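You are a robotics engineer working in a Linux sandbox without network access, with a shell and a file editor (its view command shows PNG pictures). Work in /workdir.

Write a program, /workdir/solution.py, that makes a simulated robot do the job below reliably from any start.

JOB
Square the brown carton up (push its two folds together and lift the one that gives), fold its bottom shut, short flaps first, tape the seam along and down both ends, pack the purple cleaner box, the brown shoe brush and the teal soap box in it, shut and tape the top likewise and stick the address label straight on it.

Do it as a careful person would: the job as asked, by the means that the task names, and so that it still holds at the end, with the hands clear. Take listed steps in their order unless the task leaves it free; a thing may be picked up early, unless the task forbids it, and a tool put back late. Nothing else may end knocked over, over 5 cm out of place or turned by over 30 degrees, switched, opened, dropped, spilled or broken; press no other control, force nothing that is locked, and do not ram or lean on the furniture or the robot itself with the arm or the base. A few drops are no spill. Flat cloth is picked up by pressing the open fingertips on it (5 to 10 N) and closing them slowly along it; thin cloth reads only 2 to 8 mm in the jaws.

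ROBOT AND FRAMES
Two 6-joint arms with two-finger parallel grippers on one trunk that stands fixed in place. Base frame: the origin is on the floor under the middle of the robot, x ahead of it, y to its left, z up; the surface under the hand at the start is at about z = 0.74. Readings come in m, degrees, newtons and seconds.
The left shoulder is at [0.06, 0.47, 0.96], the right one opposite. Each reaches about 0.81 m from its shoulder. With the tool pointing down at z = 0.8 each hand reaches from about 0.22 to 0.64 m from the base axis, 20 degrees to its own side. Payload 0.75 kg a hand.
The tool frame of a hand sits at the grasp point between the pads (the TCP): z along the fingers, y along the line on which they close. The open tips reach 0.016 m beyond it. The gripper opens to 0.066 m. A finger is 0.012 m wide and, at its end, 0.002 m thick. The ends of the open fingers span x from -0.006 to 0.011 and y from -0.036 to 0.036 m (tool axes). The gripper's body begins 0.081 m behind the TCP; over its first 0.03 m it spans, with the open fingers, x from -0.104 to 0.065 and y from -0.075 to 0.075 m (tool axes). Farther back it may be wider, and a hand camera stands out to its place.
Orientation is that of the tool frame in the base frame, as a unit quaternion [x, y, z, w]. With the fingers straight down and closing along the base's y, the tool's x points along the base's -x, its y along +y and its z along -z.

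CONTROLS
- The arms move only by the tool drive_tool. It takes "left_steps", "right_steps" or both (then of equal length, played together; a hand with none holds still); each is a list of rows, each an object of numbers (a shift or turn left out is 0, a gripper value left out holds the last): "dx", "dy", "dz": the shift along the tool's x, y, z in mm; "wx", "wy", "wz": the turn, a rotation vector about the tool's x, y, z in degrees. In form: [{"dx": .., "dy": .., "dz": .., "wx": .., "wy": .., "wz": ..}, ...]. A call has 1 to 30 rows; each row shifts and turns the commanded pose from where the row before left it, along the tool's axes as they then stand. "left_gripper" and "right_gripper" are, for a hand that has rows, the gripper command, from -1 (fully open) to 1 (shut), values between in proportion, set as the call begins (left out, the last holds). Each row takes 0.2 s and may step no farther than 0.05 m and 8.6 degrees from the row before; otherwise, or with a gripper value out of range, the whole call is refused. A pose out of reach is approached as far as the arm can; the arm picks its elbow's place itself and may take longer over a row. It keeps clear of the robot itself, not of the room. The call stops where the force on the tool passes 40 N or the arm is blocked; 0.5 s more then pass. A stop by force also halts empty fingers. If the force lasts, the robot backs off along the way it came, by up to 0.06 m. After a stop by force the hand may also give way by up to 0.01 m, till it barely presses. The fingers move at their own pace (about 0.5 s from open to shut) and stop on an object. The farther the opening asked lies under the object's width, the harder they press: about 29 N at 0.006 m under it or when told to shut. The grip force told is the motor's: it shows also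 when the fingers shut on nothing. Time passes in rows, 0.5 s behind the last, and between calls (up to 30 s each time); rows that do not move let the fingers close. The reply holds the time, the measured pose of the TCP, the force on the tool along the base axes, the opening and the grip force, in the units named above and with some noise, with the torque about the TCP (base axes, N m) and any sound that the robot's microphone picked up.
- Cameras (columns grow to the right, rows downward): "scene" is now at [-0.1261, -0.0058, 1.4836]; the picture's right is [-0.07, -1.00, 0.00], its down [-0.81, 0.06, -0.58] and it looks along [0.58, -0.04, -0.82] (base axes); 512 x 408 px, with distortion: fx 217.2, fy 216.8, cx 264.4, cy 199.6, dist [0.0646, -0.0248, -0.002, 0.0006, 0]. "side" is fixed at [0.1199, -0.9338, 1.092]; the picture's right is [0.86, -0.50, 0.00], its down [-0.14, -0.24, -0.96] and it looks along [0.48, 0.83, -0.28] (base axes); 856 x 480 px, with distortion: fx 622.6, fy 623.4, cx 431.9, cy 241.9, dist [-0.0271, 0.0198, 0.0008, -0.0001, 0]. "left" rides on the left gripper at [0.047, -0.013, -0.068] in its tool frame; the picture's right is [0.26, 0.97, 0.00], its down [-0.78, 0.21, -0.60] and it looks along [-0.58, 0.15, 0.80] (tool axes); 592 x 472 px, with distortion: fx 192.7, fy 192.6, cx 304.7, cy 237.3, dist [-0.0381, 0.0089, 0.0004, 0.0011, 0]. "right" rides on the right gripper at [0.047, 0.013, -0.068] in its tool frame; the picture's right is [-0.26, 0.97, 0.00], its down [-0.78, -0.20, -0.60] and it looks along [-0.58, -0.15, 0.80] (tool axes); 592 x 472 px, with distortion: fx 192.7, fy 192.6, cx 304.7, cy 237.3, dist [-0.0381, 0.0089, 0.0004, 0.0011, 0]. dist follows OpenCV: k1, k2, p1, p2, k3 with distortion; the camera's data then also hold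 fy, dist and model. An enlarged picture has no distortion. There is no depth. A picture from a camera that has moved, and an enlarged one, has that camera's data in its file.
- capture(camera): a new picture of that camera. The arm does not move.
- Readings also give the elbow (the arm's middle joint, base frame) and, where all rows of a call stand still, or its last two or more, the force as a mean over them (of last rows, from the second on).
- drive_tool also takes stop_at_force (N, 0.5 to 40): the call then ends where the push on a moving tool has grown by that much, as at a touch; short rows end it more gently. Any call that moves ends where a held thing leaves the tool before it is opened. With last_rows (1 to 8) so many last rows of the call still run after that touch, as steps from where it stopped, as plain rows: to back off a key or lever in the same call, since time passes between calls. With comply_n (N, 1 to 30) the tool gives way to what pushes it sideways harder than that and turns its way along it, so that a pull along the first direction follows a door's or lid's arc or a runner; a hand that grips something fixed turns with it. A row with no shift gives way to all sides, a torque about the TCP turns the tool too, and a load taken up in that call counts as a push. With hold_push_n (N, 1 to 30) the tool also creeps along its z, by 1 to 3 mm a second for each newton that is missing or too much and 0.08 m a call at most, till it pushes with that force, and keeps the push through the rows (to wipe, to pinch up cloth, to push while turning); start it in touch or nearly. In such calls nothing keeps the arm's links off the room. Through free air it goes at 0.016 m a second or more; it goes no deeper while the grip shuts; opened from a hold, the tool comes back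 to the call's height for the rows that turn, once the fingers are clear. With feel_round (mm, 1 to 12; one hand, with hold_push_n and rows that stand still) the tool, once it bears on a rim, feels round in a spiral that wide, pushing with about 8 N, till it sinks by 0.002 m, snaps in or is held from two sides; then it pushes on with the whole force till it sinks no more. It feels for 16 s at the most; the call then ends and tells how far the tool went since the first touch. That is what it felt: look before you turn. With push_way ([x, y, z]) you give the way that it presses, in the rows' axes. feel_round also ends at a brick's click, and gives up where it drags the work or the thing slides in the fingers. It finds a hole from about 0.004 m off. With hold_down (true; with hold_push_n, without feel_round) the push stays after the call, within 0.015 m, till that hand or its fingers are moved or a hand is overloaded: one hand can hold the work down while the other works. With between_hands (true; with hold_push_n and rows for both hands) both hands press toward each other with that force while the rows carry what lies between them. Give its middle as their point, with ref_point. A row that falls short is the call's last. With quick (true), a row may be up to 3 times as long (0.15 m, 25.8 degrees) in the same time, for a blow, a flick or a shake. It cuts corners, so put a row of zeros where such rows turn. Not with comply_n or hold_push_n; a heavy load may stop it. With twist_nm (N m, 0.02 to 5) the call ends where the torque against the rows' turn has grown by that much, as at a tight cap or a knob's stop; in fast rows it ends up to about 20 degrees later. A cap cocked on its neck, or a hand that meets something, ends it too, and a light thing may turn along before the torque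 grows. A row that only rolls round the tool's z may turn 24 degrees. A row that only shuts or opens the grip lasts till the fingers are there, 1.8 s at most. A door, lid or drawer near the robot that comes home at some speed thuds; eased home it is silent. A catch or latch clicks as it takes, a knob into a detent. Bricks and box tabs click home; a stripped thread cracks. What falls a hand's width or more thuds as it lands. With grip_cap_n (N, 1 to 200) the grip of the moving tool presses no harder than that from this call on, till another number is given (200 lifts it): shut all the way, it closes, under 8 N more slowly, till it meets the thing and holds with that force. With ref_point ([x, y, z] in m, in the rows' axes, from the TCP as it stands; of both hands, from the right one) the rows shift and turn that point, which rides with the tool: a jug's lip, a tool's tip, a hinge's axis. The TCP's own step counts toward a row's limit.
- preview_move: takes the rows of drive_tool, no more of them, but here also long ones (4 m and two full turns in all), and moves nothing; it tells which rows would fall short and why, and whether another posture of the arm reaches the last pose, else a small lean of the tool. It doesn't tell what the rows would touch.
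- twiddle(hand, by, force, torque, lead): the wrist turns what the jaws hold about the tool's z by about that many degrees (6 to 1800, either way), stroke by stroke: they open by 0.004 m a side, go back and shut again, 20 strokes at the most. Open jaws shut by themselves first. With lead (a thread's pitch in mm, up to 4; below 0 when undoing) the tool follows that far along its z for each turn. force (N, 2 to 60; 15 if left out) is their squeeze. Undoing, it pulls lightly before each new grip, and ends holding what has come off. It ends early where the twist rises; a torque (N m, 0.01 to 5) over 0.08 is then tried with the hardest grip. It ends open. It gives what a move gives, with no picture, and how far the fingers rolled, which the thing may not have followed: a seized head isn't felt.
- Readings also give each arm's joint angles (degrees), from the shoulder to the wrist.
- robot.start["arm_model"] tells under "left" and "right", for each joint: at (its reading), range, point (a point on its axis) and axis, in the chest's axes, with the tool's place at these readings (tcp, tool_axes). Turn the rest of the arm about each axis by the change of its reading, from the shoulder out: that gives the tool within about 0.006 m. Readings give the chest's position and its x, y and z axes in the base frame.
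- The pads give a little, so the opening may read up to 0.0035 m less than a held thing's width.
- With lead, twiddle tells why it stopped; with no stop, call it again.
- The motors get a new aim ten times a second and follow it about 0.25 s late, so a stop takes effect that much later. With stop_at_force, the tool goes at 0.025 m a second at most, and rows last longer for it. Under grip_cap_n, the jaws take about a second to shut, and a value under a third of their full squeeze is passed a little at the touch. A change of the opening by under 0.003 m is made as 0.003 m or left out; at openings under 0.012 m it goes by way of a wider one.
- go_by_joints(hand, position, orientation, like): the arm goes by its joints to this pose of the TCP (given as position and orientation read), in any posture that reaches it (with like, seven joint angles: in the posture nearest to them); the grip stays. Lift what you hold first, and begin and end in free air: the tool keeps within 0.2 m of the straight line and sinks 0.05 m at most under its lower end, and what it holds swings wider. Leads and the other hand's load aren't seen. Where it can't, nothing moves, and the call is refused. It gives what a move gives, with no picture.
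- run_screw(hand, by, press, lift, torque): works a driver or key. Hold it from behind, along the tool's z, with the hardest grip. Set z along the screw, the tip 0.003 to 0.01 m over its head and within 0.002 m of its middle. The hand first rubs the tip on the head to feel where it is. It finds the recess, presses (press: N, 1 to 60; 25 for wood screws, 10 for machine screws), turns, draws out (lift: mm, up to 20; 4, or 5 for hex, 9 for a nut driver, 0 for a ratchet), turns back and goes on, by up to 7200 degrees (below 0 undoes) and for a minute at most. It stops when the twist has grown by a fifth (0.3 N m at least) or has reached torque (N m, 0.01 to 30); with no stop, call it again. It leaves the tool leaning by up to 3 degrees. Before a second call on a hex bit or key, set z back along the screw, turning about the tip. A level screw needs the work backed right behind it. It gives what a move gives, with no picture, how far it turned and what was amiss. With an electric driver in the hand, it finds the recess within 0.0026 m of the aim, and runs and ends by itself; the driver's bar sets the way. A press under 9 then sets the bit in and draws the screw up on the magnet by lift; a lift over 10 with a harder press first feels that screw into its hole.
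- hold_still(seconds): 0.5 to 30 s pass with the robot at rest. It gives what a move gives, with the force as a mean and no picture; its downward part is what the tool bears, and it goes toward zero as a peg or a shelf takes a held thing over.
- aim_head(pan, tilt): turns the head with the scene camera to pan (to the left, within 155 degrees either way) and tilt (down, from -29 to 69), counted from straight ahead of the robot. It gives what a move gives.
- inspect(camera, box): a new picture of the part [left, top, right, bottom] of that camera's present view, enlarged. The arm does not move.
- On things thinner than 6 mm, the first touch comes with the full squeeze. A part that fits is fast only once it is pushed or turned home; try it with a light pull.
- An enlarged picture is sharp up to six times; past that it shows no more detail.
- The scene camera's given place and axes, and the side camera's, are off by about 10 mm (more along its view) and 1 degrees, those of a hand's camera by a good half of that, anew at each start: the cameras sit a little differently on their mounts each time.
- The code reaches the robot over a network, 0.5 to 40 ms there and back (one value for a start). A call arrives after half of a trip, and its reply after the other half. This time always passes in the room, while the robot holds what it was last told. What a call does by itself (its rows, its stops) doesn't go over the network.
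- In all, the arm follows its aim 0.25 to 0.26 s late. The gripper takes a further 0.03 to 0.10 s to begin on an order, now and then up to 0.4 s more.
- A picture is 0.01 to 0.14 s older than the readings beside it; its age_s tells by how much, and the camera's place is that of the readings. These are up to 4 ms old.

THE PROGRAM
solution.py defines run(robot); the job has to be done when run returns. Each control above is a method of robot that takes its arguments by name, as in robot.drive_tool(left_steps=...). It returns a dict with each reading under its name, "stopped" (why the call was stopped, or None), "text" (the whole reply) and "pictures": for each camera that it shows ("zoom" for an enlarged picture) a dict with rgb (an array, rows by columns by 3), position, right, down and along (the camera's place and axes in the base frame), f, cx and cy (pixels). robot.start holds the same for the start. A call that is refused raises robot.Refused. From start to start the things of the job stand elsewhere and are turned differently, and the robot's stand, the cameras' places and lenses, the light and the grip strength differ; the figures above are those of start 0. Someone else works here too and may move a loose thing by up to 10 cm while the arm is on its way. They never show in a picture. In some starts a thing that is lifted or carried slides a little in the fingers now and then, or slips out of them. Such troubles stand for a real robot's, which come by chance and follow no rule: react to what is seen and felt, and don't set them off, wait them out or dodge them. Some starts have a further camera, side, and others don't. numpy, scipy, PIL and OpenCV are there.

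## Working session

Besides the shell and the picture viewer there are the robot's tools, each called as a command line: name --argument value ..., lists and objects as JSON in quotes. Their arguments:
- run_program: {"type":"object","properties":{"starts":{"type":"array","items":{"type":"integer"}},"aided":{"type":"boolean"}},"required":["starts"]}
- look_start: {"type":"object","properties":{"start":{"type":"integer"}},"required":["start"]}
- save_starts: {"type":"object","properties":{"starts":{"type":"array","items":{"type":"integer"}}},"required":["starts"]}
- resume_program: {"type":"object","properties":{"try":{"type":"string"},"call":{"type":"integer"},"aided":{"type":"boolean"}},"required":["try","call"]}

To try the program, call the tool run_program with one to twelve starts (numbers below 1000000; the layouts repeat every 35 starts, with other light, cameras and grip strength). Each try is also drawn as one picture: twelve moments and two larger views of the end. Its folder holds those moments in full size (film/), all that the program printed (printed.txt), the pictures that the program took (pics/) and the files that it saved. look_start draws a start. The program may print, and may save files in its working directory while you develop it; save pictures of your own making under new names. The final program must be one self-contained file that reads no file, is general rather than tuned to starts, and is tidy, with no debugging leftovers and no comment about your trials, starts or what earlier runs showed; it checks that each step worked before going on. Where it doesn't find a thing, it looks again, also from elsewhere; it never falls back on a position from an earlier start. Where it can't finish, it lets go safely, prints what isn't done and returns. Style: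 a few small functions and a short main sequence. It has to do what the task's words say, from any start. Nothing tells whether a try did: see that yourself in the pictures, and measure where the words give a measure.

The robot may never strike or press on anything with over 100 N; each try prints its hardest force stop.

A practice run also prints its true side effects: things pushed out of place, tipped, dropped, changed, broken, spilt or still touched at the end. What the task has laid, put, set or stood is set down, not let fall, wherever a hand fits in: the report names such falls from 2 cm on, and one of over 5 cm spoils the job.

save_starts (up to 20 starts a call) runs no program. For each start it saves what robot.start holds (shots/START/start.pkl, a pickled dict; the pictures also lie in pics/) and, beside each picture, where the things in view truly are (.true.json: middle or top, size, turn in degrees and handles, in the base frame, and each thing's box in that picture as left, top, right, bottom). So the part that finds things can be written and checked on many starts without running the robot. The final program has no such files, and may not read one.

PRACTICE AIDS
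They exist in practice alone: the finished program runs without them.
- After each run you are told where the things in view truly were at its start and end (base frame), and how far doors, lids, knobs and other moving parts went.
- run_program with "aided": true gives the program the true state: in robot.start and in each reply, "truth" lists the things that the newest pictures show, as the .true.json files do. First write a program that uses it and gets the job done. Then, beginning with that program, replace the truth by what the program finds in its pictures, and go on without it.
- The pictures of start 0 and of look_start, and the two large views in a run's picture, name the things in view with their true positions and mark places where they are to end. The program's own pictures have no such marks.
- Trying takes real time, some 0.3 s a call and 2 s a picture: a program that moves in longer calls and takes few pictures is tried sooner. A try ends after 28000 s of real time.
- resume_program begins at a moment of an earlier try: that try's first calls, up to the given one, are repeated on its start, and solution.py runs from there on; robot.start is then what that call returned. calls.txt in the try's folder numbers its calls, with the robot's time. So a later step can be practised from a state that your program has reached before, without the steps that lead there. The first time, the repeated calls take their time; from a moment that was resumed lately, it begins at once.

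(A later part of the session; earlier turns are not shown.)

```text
start 2194: the program ran to its end; ended at 819 s after 613 calls; force stops 0; side effects: none; picture: runs/111_start2194/film.png
truly, at the start (base frame, m): brown carton middle [0.488, -0.095, 0.742], turned -90.0 degrees; purple cleaner box middle [0.358, 0.135, 0.761], turned -88.0 degrees; brown carton inside top [0.448, -0.095, 0.818], turned -90.0 degrees; brown shoe brush middle [0.417, 0.094, 0.756], turned 91.0 degrees; teal soap box middle [0.495, 0.154, 0.754], turned 94.0 degrees; address label middle [0.586, 0.13, 0.815], turned -90.0 degrees; brown carton front bottom flap middle [0.404, -0.095, 0.742], turned to 0.0 degrees (shut 90.0, open 0.0); brown carton left bottom flap middle [0.408, -0.06, 0.748], turned to 0.0 degrees (shut 90.0, open 0.0); brown carton back bottom flap middle [0.404, -0.245, 0.751], turned to 0.0 degrees (shut 90.0, open 0.0); brown carton right bottom flap middle [0.408, -0.28, 0.744], turned to -0.0 degrees (shut 90.0, open 0.0); brown carton left wall middle [0.488, -0.06, 0.748], turned to 2.0 degrees (shut 90.0, open 0.0); brown carton back wall middle [0.488, -0.245, 0.751], turned to 178.0 degrees (shut 90.0, open 0.0); brown carton left top flap middle [0.568, -0.06, 0.748], turned to 0.0 degrees (shut 90.0, open 0.0); brown carton front top flap middle [0.572, -0.095, 0.742], turned to 0.0 degrees (shut 90.0, open 0.0); brown carton back top flap middle [0.572, -0.245, 0.751], turned to 0.0 degrees (shut 90.0, open 0.0); label feeder middle [0.624, 0.13, 0.777], turned -90.0 degrees
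truly, at the end (base frame, m): brown carton middle [0.371, -0.098, 0.787], turned 166.0 degrees; address label middle [0.586, 0.13, 0.815], turned -90.0 degrees; brown carton right top flap middle [0.317, -0.005, 0.829], turned to 89.7 degrees (shut 90.0, open 0.0); brown carton back top flap middle [0.396, 0.015, 0.833], turned to 89.9 degrees (shut 90.0, open 0.0); brown carton back wall middle [0.405, 0.052, 0.788], turned to 91.1 degrees (shut 90.0, open 0.0); brown carton right wall middle [0.28, 0.004, 0.787], turned to 88.9 degrees (shut 90.0, open 0.0); folded teal t-shirt middle [0.478, 0.463, 0.771], turned -89.0 degrees; brown carton front top flap middle [0.38, -0.061, 0.833], turned to 89.8 degrees (shut 90.0, open 0.0); folded teal t-shirt middle [0.481, 0.467, 0.75], turned -91.0 degrees; yellow knob middle [0.363, -0.632, 0.75], turned 90.0 degrees; brown carton right bottom flap middle [0.317, -0.005, 0.746], turned to 89.7 degrees (shut 90.0, open 0.0); brown carton back bottom flap middle [0.396, 0.015, 0.742], turned to 89.9 degrees (shut 90.0, open 0.0); brown carton left top flap middle [0.46, -0.041, 0.829], turned to 89.7 degrees (shut 90.0, open 0.0); red toe brush middle [0.454, -0.685, 0.786], turned -90.0 degrees
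truly, parts that move: brown carton front bottom flap turns from 90 (shut) to 0 (open) degrees: 0 at the start, -1.5 to 90.6 on the way, 89.9 at the end; brown carton left bottom flap turns from 90 (shut) to 0 (open) degrees: 0 at the start, -9.3 to 158.6 on the way, 89.7 at the end; brown carton back bottom flap turns from 90 (shut) to 0 (open) degrees: 0 at the start, -0.9 to 90.7 on the way, 89.9 at the end; brown carton right bottom flap turns from 90 (shut) to 0 (open) degrees: -0 at the start, -9.6 to 158.7 on the way, 89.7 at the end; brown carton left wall turns from 90 (shut) to 0 (open) degrees: 2 at the start, 2 to 135 on the way, 88.9 at the end; brown carton back wall turns from 90 (shut) to 0 (open) degrees: 178 at the start, 45 to 178 on the way, 91.1 at the end; brown carton left top flap turns from 90 (shut) to 0 (open) degrees: 0 at the start, 0 to 114.9 on the way, 89.7 at the end; brown carton front top flap turns from 90 (shut) to 0 (open) degrees: 0 at the start, -86.1 to 90.3 on the way, 89.8 at the end
seal_top: stopped in row 4 (right hand): the held thing left the tool; the commanded pose 
seal_top: the tape gun is not to be seen
seal_top: the tape gun is not to be seen
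seal_top: the tape gun is not to be seen
seal_top: the tape gun is not to be seen
seal_top: the tape gun is not to be seen
Not done: shut and tape the top; take the label; stick it on; press it down

start 2195: the program ran to its end; ended at 963 s after 700 calls; force stops 0; side effects: none; picture: runs/111_start2195/film.png
truly, at the start (base frame, m): brown carton middle [0.438, -0.145, 0.742], turned -90.0 degrees; purple cleaner box middle [0.336, 0.174, 0.761], turned 64.0 degrees; brown carton inside top [0.398, -0.145, 0.818], turned -90.0 degrees; brown shoe brush middle [0.381, 0.035, 0.756], turned -77.0 degrees; teal soap box middle [0.457, 0.182, 0.754], turned -155.0 degrees; address label middle [0.536, 0.08, 0.815], turned -90.0 degrees; brown carton left bottom flap middle [0.358, -0.11, 0.748], turned to 0.0 degrees (shut 90.0, open 0.0); brown carton front bottom flap middle [0.354, -0.145, 0.742], turned to 0.0 degrees (shut 90.0, open 0.0); brown carton back bottom flap middle [0.354, -0.295, 0.751], turned to 0.0 degrees (shut 90.0, open 0.0); brown carton left wall middle [0.438, -0.11, 0.748], turned to 2.0 degrees (shut 90.0, open 0.0); brown carton back wall middle [0.438, -0.295, 0.751], turned to 178.0 degrees (shut 90.0, open 0.0); label feeder middle [0.574, 0.08, 0.777], turned -90.0 degrees; brown carton left top flap middle [0.518, -0.11, 0.748], turned to 0.0 degrees (shut 90.0, open 0.0); brown carton front top flap middle [0.522, -0.145, 0.742], turned to 0.0 degrees (shut 90.0, open 0.0); folded teal t-shirt middle [0.428, 0.413, 0.771], turned -89.0 degrees; brown carton back top flap middle [0.522, -0.295, 0.751], turned to 0.0 degrees (shut 90.0, open 0.0)
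truly, at the end (base frame, m): brown carton middle [0.417, -0.151, 0.787], turned 169.0 degrees; purple cleaner box middle [0.431, -0.123, 0.768], turned 169.0 degrees; brown carton inside top [0.432, -0.076, 0.748], turned 169.0 degrees; brown shoe brush middle [0.393, -0.054, 0.764], turned -11.0 degrees; teal soap box middle [0.486, -0.071, 0.761], turned 171.0 degrees; address label middle [0.426, -0.113, 0.836], turned -99.0 degrees; folded teal t-shirt middle [0.428, 0.413, 0.771], turned -89.0 degrees; brown carton front top flap middle [0.424, -0.114, 0.833], turned to 89.7 degrees (shut 90.0, open 0.0); folded teal t-shirt middle [0.431, 0.417, 0.75], turned -91.0 degrees; brown carton right top flap middle [0.358, -0.061, 0.829], turned to 89.7 degrees (shut 90.0, open 0.0); red tape gun middle [0.455, -0.525, 0.769], turned 11.0 degrees; brown carton right wall middle [0.321, -0.054, 0.787], turned to 89.1 degrees (shut 90.0, open 0.0); brown carton left top flap middle [0.503, -0.09, 0.829], turned to 89.7 degrees (shut 90.0, open 0.0); brown carton front bottom flap middle [0.424, -0.114, 0.742], turned to 90.0 degrees (shut 90.0, open 0.0); brown carton back top flap middle [0.437, -0.037, 0.833], turned to 89.9 degrees (shut 90.0, open 0.0); brown carton back wall middle [0.444, 0.0, 0.787], turned to 90.9 degrees (shut 90.0, open 0.0)
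truly, parts that move: brown carton left bottom flap turns from 90 (shut) to 0 (open) degrees: 0 at the start, -7.2 to 158.3 on the way, 89.7 at the end; brown carton front bottom flap turns from 90 (shut) to 0 (open) degrees: 0 at the start, -0.6 to 90.5 on the way, 90 at the end; brown carton back bottom flap turns from 90 (shut) to 0 (open) degrees: 0 at the start, -0.6 to 90.5 on the way, 90 at the end; brown carton left wall turns from 90 (shut) to 0 (open) degrees: 2 at the start, 2 to 135 on the way, 89.1 at the end; brown carton back wall turns from 90 (shut) to 0 (open) degrees: 178 at the start, 45 to 178 on the way, 90.9 at the end; brown carton left top flap turns from 90 (shut) to 0 (open) degrees: 0 at the start, 0 to 117.2 on the way, 89.7 at the end; brown carton front top flap turns from 90 (shut) to 0 (open) degrees: 0 at the start, -90.9 to 90.3 on the way, 89.7 at the end; brown carton back top flap turns from 90 (shut) to 0 (open) degrees: 0 at the start, -83 to 90.3 on the way, 89.9 at the end
pack: a finger has come down on the shoe brush

start 2196: the program ran to its end; ended at 955 s after 681 calls; force stops 0; side effects: none; picture: runs/111_start2196/film.png
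truly, at the start (base frame, m): brown carton middle [0.507, -0.104, 0.742], turned -96.0 degrees; purple cleaner box middle [0.339, 0.146, 0.761], turned 82.0 degrees; brown carton inside top [0.467, -0.1, 0.818], turned -96.0 degrees; brown shoe brush middle [0.408, 0.107, 0.756], turned 89.0 degrees; teal soap box middle [0.486, 0.123, 0.754], turned -96.0 degrees; address label middle [0.59, 0.159, 0.815], turned -111.0 degrees; brown carton front bottom flap middle [0.423, -0.095, 0.742], turned to 0.0 degrees (shut 90.0, open 0.0); brown carton left bottom flap middle [0.431, -0.061, 0.748], turned to 0.0 degrees (shut 90.0, open 0.0); brown carton back bottom flap middle [0.407, -0.244, 0.751], turned to 0.0 degrees (shut 90.0, open 0.0); brown carton right bottom flap middle [0.407, -0.28, 0.744], turned to -0.0 degrees (shut 90.0, open 0.0); brown carton left wall middle [0.51, -0.069, 0.748], turned to 2.0 degrees (shut 90.0, open 0.0); brown carton back wall middle [0.491, -0.253, 0.751], turned to 178.0 degrees (shut 90.0, open 0.0); brown carton left top flap middle [0.59, -0.078, 0.748], turned to 0.0 degrees (shut 90.0, open 0.0); brown carton front top flap middle [0.59, -0.113, 0.742], turned to 0.0 degrees (shut 90.0, open 0.0); brown carton back top flap middle [0.574, -0.262, 0.751], turned to 0.0 degrees (shut 90.0, open 0.0); label feeder middle [0.625, 0.146, 0.777], turned -111.0 degrees
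truly, at the end (base frame, m): brown carton middle [0.431, -0.109, 0.787], turned 170.0 degrees; purple cleaner box middle [0.437, -0.075, 0.768], turned 171.0 degrees; brown carton inside top [0.445, -0.034, 0.748], turned 170.0 degrees; brown shoe brush middle [0.406, -0.007, 0.764], turned 171.0 degrees; teal soap box middle [0.506, -0.025, 0.761], turned 171.0 degrees; address label middle [0.437, -0.07, 0.836], turned -100.0 degrees; brown carton right top flap middle [0.372, -0.02, 0.829], turned to 89.8 degrees (shut 90.0, open 0.0); folded teal t-shirt middle [0.478, 0.463, 0.771], turned -89.0 degrees; red tape gun middle [0.508, -0.466, 0.769], turned 22.0 degrees; brown carton back top flap middle [0.45, 0.005, 0.833], turned to 90.1 degrees (shut 90.0, open 0.0); brown carton right wall middle [0.334, -0.014, 0.787], turned to 89.4 degrees (shut 90.0, open 0.0); brown carton back wall middle [0.457, 0.042, 0.787], turned to 90.6 degrees (shut 90.0, open 0.0); brown carton front top flap middle [0.438, -0.072, 0.834], turned to 89.3 degrees (shut 90.0, open 0.0); folded teal t-shirt middle [0.481, 0.467, 0.75], turned -91.0 degrees; yellow knob middle [0.363, -0.632, 0.75], turned 90.0 degrees; brown carton right bottom flap middle [0.372, -0.02, 0.745], turned to 89.7 degrees (shut 90.0, open 0.0)
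truly, parts that move: brown carton front bottom flap turns from 90 (shut) to 0 (open) degrees: 0 at the start, -1.1 to 90.8 on the way, 90 at the end; brown carton left bottom flap turns from 90 (shut) to 0 (open) degrees: 0 at the start, -7.7 to 158.9 on the way, 89.7 at the end; brown carton back bottom flap turns from 90 (shut) to 0 (open) degrees: 0 at the start, -1.1 to 91.1 on the way, 90 at the end; brown carton right bottom flap turns from 90 (shut) to 0 (open) degrees: -0 at the start, -14.7 to 158.9 on the way, 89.7 at the end; brown carton left wall turns from 90 (shut) to 0 (open) degrees: 2 at the start, 2 to 135 on the way, 89.4 at the end; brown carton back wall turns from 90 (shut) to 0 (open) degrees: 178 at the start, 45 to 178 on the way, 90.6 at the end; brown carton left top flap turns from 90 (shut) to 0 (open) degrees: 0 at the start, 0 to 120.3 on the way, 89.8 at the end; brown carton front top flap turns from 90 (shut) to 0 (open) degrees: 0 at the start, -89.1 to 90.3 on the way, 89.3 at the end
pack: stopped in row 7 (left hand): the held thing left the tool; the commanded pose is no

start 2197: the program ran to its end; ended at 985 s after 728 calls; force stops 1, the hardest at 40 N; side effects: none; picture: runs/111_start2197/film.png
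truly, at the start (base frame, m): brown carton middle [0.433, -0.01, 0.742], turned -108.0 degrees; purple cleaner box middle [0.31, 0.199, 0.761], turned -75.0 degrees; brown carton inside top [0.396, 0.002, 0.818], turned -108.0 degrees; brown shoe brush middle [0.433, 0.253, 0.756], turned -6.0 degrees; teal soap box middle [0.48, 0.169, 0.754], turned 97.0 degrees; address label middle [0.566, 0.18, 0.815], turned -78.0 degrees; brown carton back bottom flap middle [0.307, -0.127, 0.751], turned to 0.0 degrees (shut 90.0, open 0.0); brown carton front bottom flap middle [0.354, 0.016, 0.742], turned to 0.0 degrees (shut 90.0, open 0.0); brown carton left bottom flap middle [0.368, 0.048, 0.748], turned to 0.0 degrees (shut 90.0, open 0.0); folded teal t-shirt middle [0.428, 0.513, 0.771], turned -89.0 degrees; brown carton back wall middle [0.387, -0.153, 0.751], turned to 178.0 degrees (shut 90.0, open 0.0); folded teal t-shirt middle [0.431, 0.517, 0.75], turned -91.0 degrees; brown carton left wall middle [0.444, 0.023, 0.748], turned to 2.0 degrees (shut 90.0, open 0.0); label feeder middle [0.603, 0.188, 0.777], turned -78.0 degrees; brown carton back top flap middle [0.467, -0.179, 0.751], turned to 0.0 degrees (shut 90.0, open 0.0); brown carton front top flap middle [0.513, -0.036, 0.742], turned to 0.0 degrees (shut 90.0, open 0.0)
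truly, at the end (base frame, m): brown carton middle [0.398, -0.15, 0.787], turned 161.0 degrees; purple cleaner box middle [0.409, -0.124, 0.768], turned -19.0 degrees; brown carton inside top [0.423, -0.077, 0.748], turned 161.0 degrees; brown shoe brush middle [0.391, -0.045, 0.764], turned 160.0 degrees; teal soap box middle [0.491, -0.083, 0.761], turned 162.0 degrees; address label middle [0.414, -0.115, 0.835], turned -107.0 degrees; brown carton front top flap middle [0.41, -0.114, 0.833], turned to 89.8 degrees (shut 90.0, open 0.0); red tape gun middle [0.49, -0.394, 0.769], turned -5.0 degrees; yellow knob middle [0.313, -0.582, 0.75], turned 90.0 degrees; folded teal t-shirt middle [0.428, 0.513, 0.771], turned -89.0 degrees; brown carton right top flap middle [0.353, -0.053, 0.829], turned to 89.8 degrees (shut 90.0, open 0.0); red toe brush middle [0.404, -0.635, 0.786], turned -90.0 degrees; brown carton left top flap middle [0.493, -0.102, 0.829], turned to 89.8 degrees (shut 90.0, open 0.0); folded teal t-shirt middle [0.431, 0.517, 0.75], turned -91.0 degrees; brown carton right wall middle [0.317, -0.04, 0.787], turned to 89.9 degrees (shut 90.0, open 0.0); brown carton front bottom flap middle [0.41, -0.114, 0.742], turned to 90.0 degrees (shut 90.0, open 0.0)
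truly, parts that move: brown carton back bottom flap turns from 90 (shut) to 0 (open) degrees: 0 at the start, -1.7 to 91.6 on the way, 90 at the end; brown carton front bottom flap turns from 90 (shut) to 0 (open) degrees: 0 at the start, -0.3 to 91.6 on the way, 90 at the end; brown carton left bottom flap turns from 90 (shut) to 0 (open) degrees: 0 at the start, -10.3 to 158.9 on the way, 89.7 at the end; brown carton back wall turns from 90 (shut) to 0 (open) degrees: 178 at the start, 45 to 178 on the way, 90.1 at the end; brown carton left wall turns from 90 (shut) to 0 (open) degrees: 2 at the start, 2 to 135 on the way, 89.9 at the end; brown carton back top flap turns from 90 (shut) to 0 (open) degrees: 0 at the start, -86 to 90.3 on the way, 90.2 at the end; brown carton front top flap turns from 90 (shut) to 0 (open) degrees: 0 at the start, -86.5 to 90.3 on the way, 89.8 at the end; brown carton left top flap turns from 90 (shut) to 0 (open) degrees: 0 at the start, 0 to 110.5 on the way, 89.8 at the end
park: stopped in row 7 (left hand): the held thing left the tool; the commanded pose is no
square_up: stopped in row 2 (right hand): the force on the tool passed its limit at 40 N (

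start 2198: the program ran to its end; ended at 999 s after 754 calls; force stops 0; side effects: none; picture: runs/111_start2198/film.png
truly, at the start (base frame, m): brown carton middle [0.488, -0.195, 0.742], turned -90.0 degrees; purple cleaner box middle [0.32, 0.111, 0.761], turned 95.0 degrees; brown carton inside top [0.448, -0.195, 0.818], turned -90.0 degrees; brown shoe brush middle [0.413, 0.121, 0.756], turned 126.0 degrees; teal soap box middle [0.502, 0.067, 0.754], turned 90.0 degrees; address label middle [0.586, 0.03, 0.815], turned -90.0 degrees; brown carton back bottom flap middle [0.404, -0.345, 0.751], turned to 0.0 degrees (shut 90.0, open 0.0); brown carton back wall middle [0.488, -0.345, 0.751], turned to 178.0 degrees (shut 90.0, open 0.0); brown carton front bottom flap middle [0.404, -0.195, 0.742], turned to 0.0 degrees (shut 90.0, open 0.0); brown carton right bottom flap middle [0.408, -0.38, 0.744], turned to -0.0 degrees (shut 90.0, open 0.0); brown carton left bottom flap middle [0.408, -0.16, 0.748], turned to 0.0 degrees (shut 90.0, open 0.0); brown carton left wall middle [0.488, -0.16, 0.748], turned to 2.0 degrees (shut 90.0, open 0.0); brown carton back top flap middle [0.572, -0.345, 0.751], turned to 0.0 degrees (shut 90.0, open 0.0); brown carton front top flap middle [0.572, -0.195, 0.742], turned to 0.0 degrees (shut 90.0, open 0.0); brown carton left top flap middle [0.568, -0.16, 0.748], turned to 0.0 degrees (shut 90.0, open 0.0); folded teal t-shirt middle [0.478, 0.363, 0.771], turned -89.0 degrees
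truly, at the end (base frame, m): brown carton middle [0.394, -0.126, 0.787], turned 156.0 degrees; purple cleaner box middle [0.411, -0.094, 0.768], turned 158.0 degrees; brown carton inside top [0.425, -0.056, 0.748], turned 156.0 degrees; brown shoe brush middle [0.393, -0.022, 0.764], turned 157.0 degrees; teal soap box middle [0.48, -0.056, 0.782], turned 158.0 degrees; address label middle [0.411, -0.093, 0.836], turned -112.0 degrees; folded teal t-shirt middle [0.478, 0.363, 0.771], turned -89.0 degrees; folded teal t-shirt middle [0.481, 0.367, 0.75], turned -91.0 degrees; brown carton front top flap middle [0.41, -0.091, 0.833], turned to 89.7 degrees (shut 90.0, open 0.0); brown carton right top flap middle [0.357, -0.026, 0.829], turned to 89.7 degrees (shut 90.0, open 0.0); brown carton right wall middle [0.322, -0.011, 0.787], turned to 89.1 degrees (shut 90.0, open 0.0); brown carton back top flap middle [0.439, -0.02, 0.833], turned to 90.0 degrees (shut 90.0, open 0.0); brown carton back wall middle [0.454, 0.015, 0.787], turned to 90.9 degrees (shut 90.0, open 0.0); brown carton left top flap middle [0.491, -0.085, 0.829], turned to 89.7 degrees (shut 90.0, open 0.0); red tape gun middle [0.501, -0.569, 0.769], turned 7.0 degrees; brown carton front bottom flap middle [0.41, -0.091, 0.742], turned to 90.0 degrees (shut 90.0, open 0.0)
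truly, parts that move: brown carton back bottom flap turns from 90 (shut) to 0 (open) degrees: 0 at the start, -1.1 to 90.8 on the way, 90 at the end; brown carton back wall turns from 90 (shut) to 0 (open) degrees: 178 at the start, 45 to 178 on the way, 90.9 at the end; brown carton front bottom flap turns from 90 (shut) to 0 (open) degrees: 0 at the start, -1 to 90.7 on the way, 90 at the end; brown carton right bottom flap turns from 90 (shut) to 0 (open) degrees: -0 at the start, -10.1 to 158.9 on the way, 89.7 at the end; brown carton left bottom flap turns from 90 (shut) to 0 (open) degrees: 0 at the start, -12.1 to 159 on the way, 89.7 at the end; brown carton left wall turns from 90 (shut) to 0 (open) degrees: 2 at the start, 2 to 135 on the way, 89.1 at the end; brown carton back top flap turns from 90 (shut) to 0 (open) degrees: 0 at the start, -82.4 to 90.3 on the way, 90 at the end; brown carton front top flap turns from 90 (shut) to 0 (open) degrees: 0 at the start, -87.2 to 90.3 on the way, 89.7 at the end
park: stopped in row 7 (left hand): the held thing left the tool; the commanded pose is no
seal_bottom: stopped in row 16 (right hand): the held thing left the tool; the commanded p
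pack: there is no room for the hand round the soap box
pack: stopped in row 7 (left hand): the held thing left the tool; the commanded pose is no

start 2199: the program ran to its end; ended at 1165 s after 865 calls; force stops 0; side effects: none; picture: runs/111_start2199/film.png
truly, at the start (base frame, m): purple cleaner box middle [0.362, -0.054, 0.761], turned -115.0 degrees; brown carton inside top [0.474, -0.161, 0.818], turned -94.0 degrees; brown shoe brush middle [0.6, 0.13, 0.756], turned 1.0 degrees; teal soap box middle [0.448, 0.076, 0.754], turned -83.0 degrees; address label middle [0.567, 0.031, 0.815], turned -89.0 degrees; brown carton back bottom flap middle [0.419, -0.307, 0.751], turned to 0.0 degrees (shut 90.0, open 0.0); brown carton front bottom flap middle [0.429, -0.157, 0.742], turned to 0.0 degrees (shut 90.0, open 0.0); brown carton left bottom flap middle [0.436, -0.123, 0.748], turned to 0.0 degrees (shut 90.0, open 0.0); brown carton back wall middle [0.502, -0.313, 0.751], turned to 178.0 degrees (shut 90.0, open 0.0); brown carton left wall middle [0.516, -0.128, 0.748], turned to 2.0 degrees (shut 90.0, open 0.0); brown carton back top flap middle [0.586, -0.319, 0.751], turned to 0.0 degrees (shut 90.0, open 0.0); brown carton front top flap middle [0.597, -0.169, 0.742], turned to 0.0 degrees (shut 90.0, open 0.0); brown carton left top flap middle [0.595, -0.134, 0.748], turned to 0.0 degrees (shut 90.0, open 0.0); red tape gun middle [0.484, -0.498, 0.769], turned 14.0 degrees; label feeder middle [0.605, 0.032, 0.777], turned -89.0 degrees
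truly, at the end (base frame, m): brown carton middle [0.418, -0.159, 0.787], turned 163.0 degrees; purple cleaner box middle [0.424, -0.128, 0.768], turned -15.0 degrees; brown carton inside top [0.441, -0.086, 0.748], turned 163.0 degrees; brown shoe brush middle [0.404, -0.058, 0.764], turned -19.0 degrees; teal soap box middle [0.497, -0.083, 0.761], turned -17.0 degrees; address label middle [0.43, -0.123, 0.835], turned -105.0 degrees; folded teal t-shirt middle [0.478, 0.363, 0.771], turned -89.0 degrees; brown carton front top flap middle [0.429, -0.122, 0.833], turned to 89.5 degrees (shut 90.0, open 0.0); folded teal t-shirt middle [0.481, 0.367, 0.75], turned -91.0 degrees; brown carton right top flap middle [0.37, -0.063, 0.829], turned to 89.7 degrees (shut 90.0, open 0.0); red tape gun middle [0.489, -0.49, 0.769], turned 15.0 degrees; brown carton left top flap middle [0.51, -0.107, 0.829], turned to 89.7 degrees (shut 90.0, open 0.0); brown carton right wall middle [0.333, -0.052, 0.787], turned to 89.2 degrees (shut 90.0, open 0.0); brown carton front bottom flap middle [0.429, -0.122, 0.742], turned to 90.0 degrees (shut 90.0, open 0.0); brown carton back top flap middle [0.45, -0.048, 0.833], turned to 90.0 degrees (shut 90.0, open 0.0); brown carton back wall middle [0.462, -0.012, 0.787], turned to 90.8 degrees (shut 90.0, open 0.0)
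truly, parts that move: brown carton back bottom flap turns from 90 (shut) to 0 (open) degrees: 0 at the start, -1.5 to 90.5 on the way, 90 at the end; brown carton front bottom flap turns from 90 (shut) to 0 (open) degrees: 0 at the start, -1.5 to 90.5 on the way, 90 at the end; brown carton left bottom flap turns from 90 (shut) to 0 (open) degrees: 0 at the start, -5.9 to 159 on the way, 89.7 at the end; brown carton back wall turns from 90 (shut) to 0 (open) degrees: 178 at the start, 45 to 178 on the way, 90.8 at the end; brown carton left wall turns from 90 (shut) to 0 (open) degrees: 2 at the start, 2 to 135 on the way, 89.2 at the end; brown carton back top flap turns from 90 (shut) to 0 (open) degrees: 0 at the start, -77.4 to 90.3 on the way, 90 at the end; brown carton front top flap turns from 90 (shut) to 0 (open) degrees: 0 at the start, -84 to 90.3 on the way, 89.5 at the end; brown carton left top flap turns from 90 (shut) to 0 (open) degrees: 0 at the start, 0 to 120.6 on the way, 89.7 at the end
seal_bottom: tape is missing on the far end
```

```bash
cd /workdir; cp -r src src_bak_111; tail -n 40 runs/111_start2194/log.txt | cut -c1-200; ls runs/111_start2194; cat src/g_job.py
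```

```text
 564  774.1 tried:3              d3  L[ 0  2 -1] w66 F10 R[ 0 -2  0] w0 F9 
 565  775.2 tried:3              d3  L[ 0  0 -2] w66 F11 R[-1 -1 -2] w0 F11 
 566  776.1 tried:3              d2  L[ 0  0 -2] w66 F4 R[-1 -1 -1] w0 F5 
 567  777.8 tried:3              g0  L[  -3 -218  -50] w66 F11 
 568  779.5 tried:3              g0  R[ -1 192 -47] w0 F7 
 569  781.6 seal:5               d8  L[-2 -3 -3] w66 F11 R[-1  2 -2] w0 F11 
     FIND FAILED pic118 Gun(x=0.758697295384793, y=-0.11920605870977669, yaw=141.0, size=(0, 0, 0), colours=(4, 5), name='tape gun') | -
!! seal_top: the tape gun is not to be seen
 575  783.9 tried:3              d3  L[-1 -1 -3] w66 F9 R[ 0  1 -1] w0 F9 
 576  785.0 tried:3              d3  L[ 0 -1 -4] w66 F12 R[-1  0 -2] w0 F11 
 577  786.0 tried:3              d2  L[ 1 -1 -1] w66 F7 R[ 1  0 -1] w0 F6 
 578  787.6 tried:3              g0  L[  -1 -214  -48] w66 F6 
 579  789.2 tried:3              g0  R[  1 188 -45] w0 F6 
 580  791.3 seal:5               d8  L[ 0 -1  0] w66 F10 R[ 0  3 -2] w0 F11 
     FIND FAILED pic121 Gun(x=0.7590254093950211, y=-0.11923018017159887, yaw=141.0, size=(0, 0, 0), colours=(4, 5), name='tape gun') | -
!! seal_top: the tape gun is not to be seen
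 586  793.6 tried:3              d3  L[0 0 0] w66 F10 R[ 1  1 -1] w0 F9 
 587  794.7 tried:3              d3  L[ 1  0 -2] w66 F11 R[ 0  0 -3] w0 F11 
 588  795.6 tried:3              d2  L[ 0 -1  0] w66 F6 R[ 0  0 -2] w0 F4 
 589  797.3 tried:3              g0  L[  -3 -216  -51] w66 F8 
 590  798.9 tried:3              g0  R[ -2 186 -45] w0 F7 
 591  801.0 seal:5               d8  L[ 0 -1 -1] w66 F11 R[ 1  1 -2] w0 F10 
     FIND FAILED pic124 Gun(x=0.758745959662776, y=-0.11906150824990075, yaw=141.1875, size=(0, 0, 0), colours=(4, 5), name='tape gun') | -
!! seal_top: the tape gun is not to be seen
 597  803.4 tried:3              d3  L[ 0  0 -1] w66 F10 R[ 1  0 -1] w0 F9 
 598  804.5 tried:3              d3  L[ 1  0 -4] w66 F12 R[-1  0 -3] w0 F11 
 599  805.4 tried:3              d2  L[ 2  0 -3] w66 F5 R[ 1  0 -3] w0 F6 
 600  807.1 tried:3              g0  L[  -4 -216  -49] w66 F12 
 601  808.7 tried:3              g0  R[  0 189 -46] w0 F6 
 602  810.8 seal:5               d8  L[-1 -2 -4] w66 F12 R[-1  0 -3] w0 F10 
     FIND FAILED pic127 Gun(x=0.757900409395021, y=-0.11923018017159887, yaw=141.75, size=(0, 0, 0), colours=(4, 5), name='tape gun') | -
!! seal_top: the tape gun is not to be seen
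 608  813.2 tried:3              d3  L[-1  0 -3] w66 F9 R[-1 -1 -2] w0 F9 
 609  814.3 tried:3              d3  L[ 0  0 -4] w66 F11 R[-1 -2 -4] w0 F12 
 610  815.2 tried:3              d2  L[ 1 -2 -2] w66 F7 R[ 0 -1 -1] w0 F5 
 611  816.9 tried:3              g0  L[  -2 -216  -47] w66 F11 
 612  818.5 tried:3              g0  R[  1 191 -43] w0 F6 
!! Not done: shut and tape the top; take the label; stick it on; press it down
END 613 818.5 -

calls.txt
data.pkl
film
film.png
finds.pkl
lines.pkl
log.txt
pics
printed.txt
solution.py
states.pkl
taped.pkl


# ------------------------------------------------------------------ the table and what stands on it

STRIP = ("far end", "seam", "near end")


class Job:
    """The robot, and what is known of the things."""

    def __init__(self, robot):
        self.robot, self.rig = robot, Rig(robot)
        self.eyes = Eyes(self.rig)
        self.edge = self.label = self.gun = self.gun_place = self.carton = None
        self.goods = {}                     # those that still lie on the table
        self.lifted = None                  # the name of the last one that was taken for packing
        self.bare = dict.fromkeys(STRIP, 0)     # what is still to be taped on the upper side, and how much higher
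        self.passes = 0                     # how often the gun has gone over that side
        self.roller_error = 0.0             # how much lower the gun's roller is than the arm makes out
        self.put_back = None                # how to be rid of what the hands hold

    def find_carton(self, guess=None):
        self.carton = self.eyes.find(guess or self.carton)
        return self.carton

    def approach(self, thing, hover, **how):
        """Brings the hands to hover(thing) and returns the thing as seen then; follows it if it was moved."""
        for _ in range(4):
            self.rig.swing(hover(thing), **how)
            before, thing = thing, self.eyes.find(thing)
            if thing.is_at(before, .012, 8):
                return thing
        raise Failed(f"the {thing.name} does not stay put")

    def obstacles(self, but):
        """Points on everything on the table but this thing."""
        carton = self.carton.flat() if isinstance(self.carton, Sleeve) else self.carton
        things = [thing for thing in (carton, *self.goods.values()) if thing.name != but.name]
        return np.vstack([self.eyes.clutter + UP * .04, self.label.with_feeder(), *(t.points() for t in things)])


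def front_edge(view):
    """The x at which the table begins: there the mat begins, and is brighter than its own front face."""
    xs = np.arange(.17, .42, .003)
    grid = cuboid(xs, np.arange(-.44, .06, .02), (TABLE,))
    on_mat, light = (view.sample(image, grid).reshape(len(xs), -1) for image in (view.kind == MAT, view.light))
    first = xs[np.argmax(on_mat.mean(1) > .3)]
    level = np.percentile(light, 25, axis=1)
    return xs[2:-2][np.argmax((level[4:] - level[:-4]) * (np.abs(xs[2:-2] - first - .005) < .018))]


def clutter_in(view, edge):
    """Points over those parts of the left side of the table that are not bare."""
    covered = cv2.morphologyEx(1 - np.isin(view.kind, (MAT, PALE)).astype(np.uint8), cv2.MORPH_OPEN, disc(3))
    grid = cuboid(np.arange(edge + .02, .66, .01), np.arange(.2, .8, .01), (TABLE,))
    return grid[(view.sample(covered, grid) > 0) & np.isin(view.sample(view.kind, grid), (TEAL, DARK, TAPE, RED))]


def find_gun(job):
    job.gun = job.eyes.find(searched(job.eyes.look(vec(.45, -.33, TABLE), .44), Gun(.45, -.4, 0), .33))
    return job.gun


def without_cloth(view):
    """Blots out teal patches that are far larger than the soap box."""
    teal = view.kind == TEAL
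    _, patches, sizes, _ = cv2.connectedComponentsWithStats(teal.astype(np.uint8))
    view.kind[teal & (sizes[patches, cv2.CC_STAT_AREA] > 2 * view.outline(SOAP.solids()).sum())] = DARK
    return view


def get_ready(job):
    rig, eyes = job.rig, job.eyes
    calibrate_mount(eyes, RIGHT)
    for hand in SIDE:
        rig.jump(hand, REST[hand])
    rig.grip(dict.fromkeys(SIDE, OPEN))
    calibrate_mount(eyes, RIGHT)
    calibrate(rig, eyes)


def survey(job):
    eyes = job.eyes
    job.rig.swing(REST)
    left, middle, right = (eyes.look(vec(.45, y, TABLE), .44) for y in (.45, .1, -.33))
    job.edge = front_edge(right)
    job.label = eyes.find(searched(middle, Label(.57, .1, 0), .25))
    job.goods = {good.name: eyes.find(searched(without_cloth(middle), good, .3)) for good in (CLEANER, BRUSH, SOAP)}
    eyes.clutter = np.array([point for point in clutter_in(left, job.edge)
                             if job.goods[SOAP.name].distance(point[None]) > .04]).reshape(-1, 3)
    job.gun_place = find_gun(job)
    job.find_carton(searched(right, Sleeve(.45, -.15, -90), .3))


def squaring_spot(job):
    """Where the flat carton lies well for both hands, clear of the gun."""
    gun = (job.gun or job.gun_place).points()
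    for y in np.arange(-.11, .1, .01):
        spot = Sleeve(job.edge + .105, y, -90)
        hand = at_fold(spot, RIGHT, 35, .28, -.005)
        if spot.flat().distance(gun) > .025 and hand_clearance(hand, OPEN, gun) > .015:
            break
    return spot


def lacking_room(box):
    """How far the carton has to go along its seam for the gun to fit between it and the robot's platform."""
    return 0 if box.legs else max(0, .2335 - (box.x - .195) / cos(box.yaw))


def work_spot(job, legs):
    """Where the carton stands on its top flaps or on its bottom: in reach of both hands, clear of the feeder."""
    obstacles = np.vstack([job.obstacles(job.carton), (job.gun or job.gun_place).points()])
    held = gun_in_tool(40, 0, 0, 0, .006)
    held = held[0] + held[1] @ ROLLER, held[1]

    def margin(box):
        turning = spit(box, box.middle - TABLE, 0, .08) if legs else spit(box, .054, 180, .08)
        left = [turning[LEFT], spit(box, .195, 90, .066)[LEFT], folding(box, 100)[LEFT]]
        left += [on_long_flaps(box)[LEFT]] if legs else [packing_pose(box, good) for good in (CLEANER, SOAP)]
        right = [rolling(box, held, .126, -.02, 0, -4, 0), rolling(box, held, -.14, .02, 0, 68, 0)]
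        gun_lane = Thing(*box.at(.135)[:2], box.yaw, (.1, .08, 0))
        at_last = box.moved(heading(box.yaw)[0] * lacking_room(box))
        left += [folding(at_last, 100)[LEFT]]
        return min(.025, *(spare_reach(LEFT, pose) for pose in left), *(spare_reach(RIGHT, pose) for pose in right),
                   *(hand_clearance(pose, OPEN, obstacles) for pose in turning.values()),
                   box.distance(obstacles) - .005, at_last.distance(obstacles), legs + gun_lane.distance(obstacles),
                   legs + hand_clearance(label_pinch(job.label), .03, at_last.points()))

    yaws = np.arange(-12, np.interp(job.edge, (.23, .33), (-25, -34)), -4)
    spots = [Box(max(job.edge + .108, .355), y, yaw, legs=legs) for y in np.arange(-.11, .02, .02) for yaw in yaws]
    return max(spots, key=lambda box: margin(box) - abs(box.yaw + 20) * 2e-4 - abs(box.y + .05 + .03 * legs) * .02)
```

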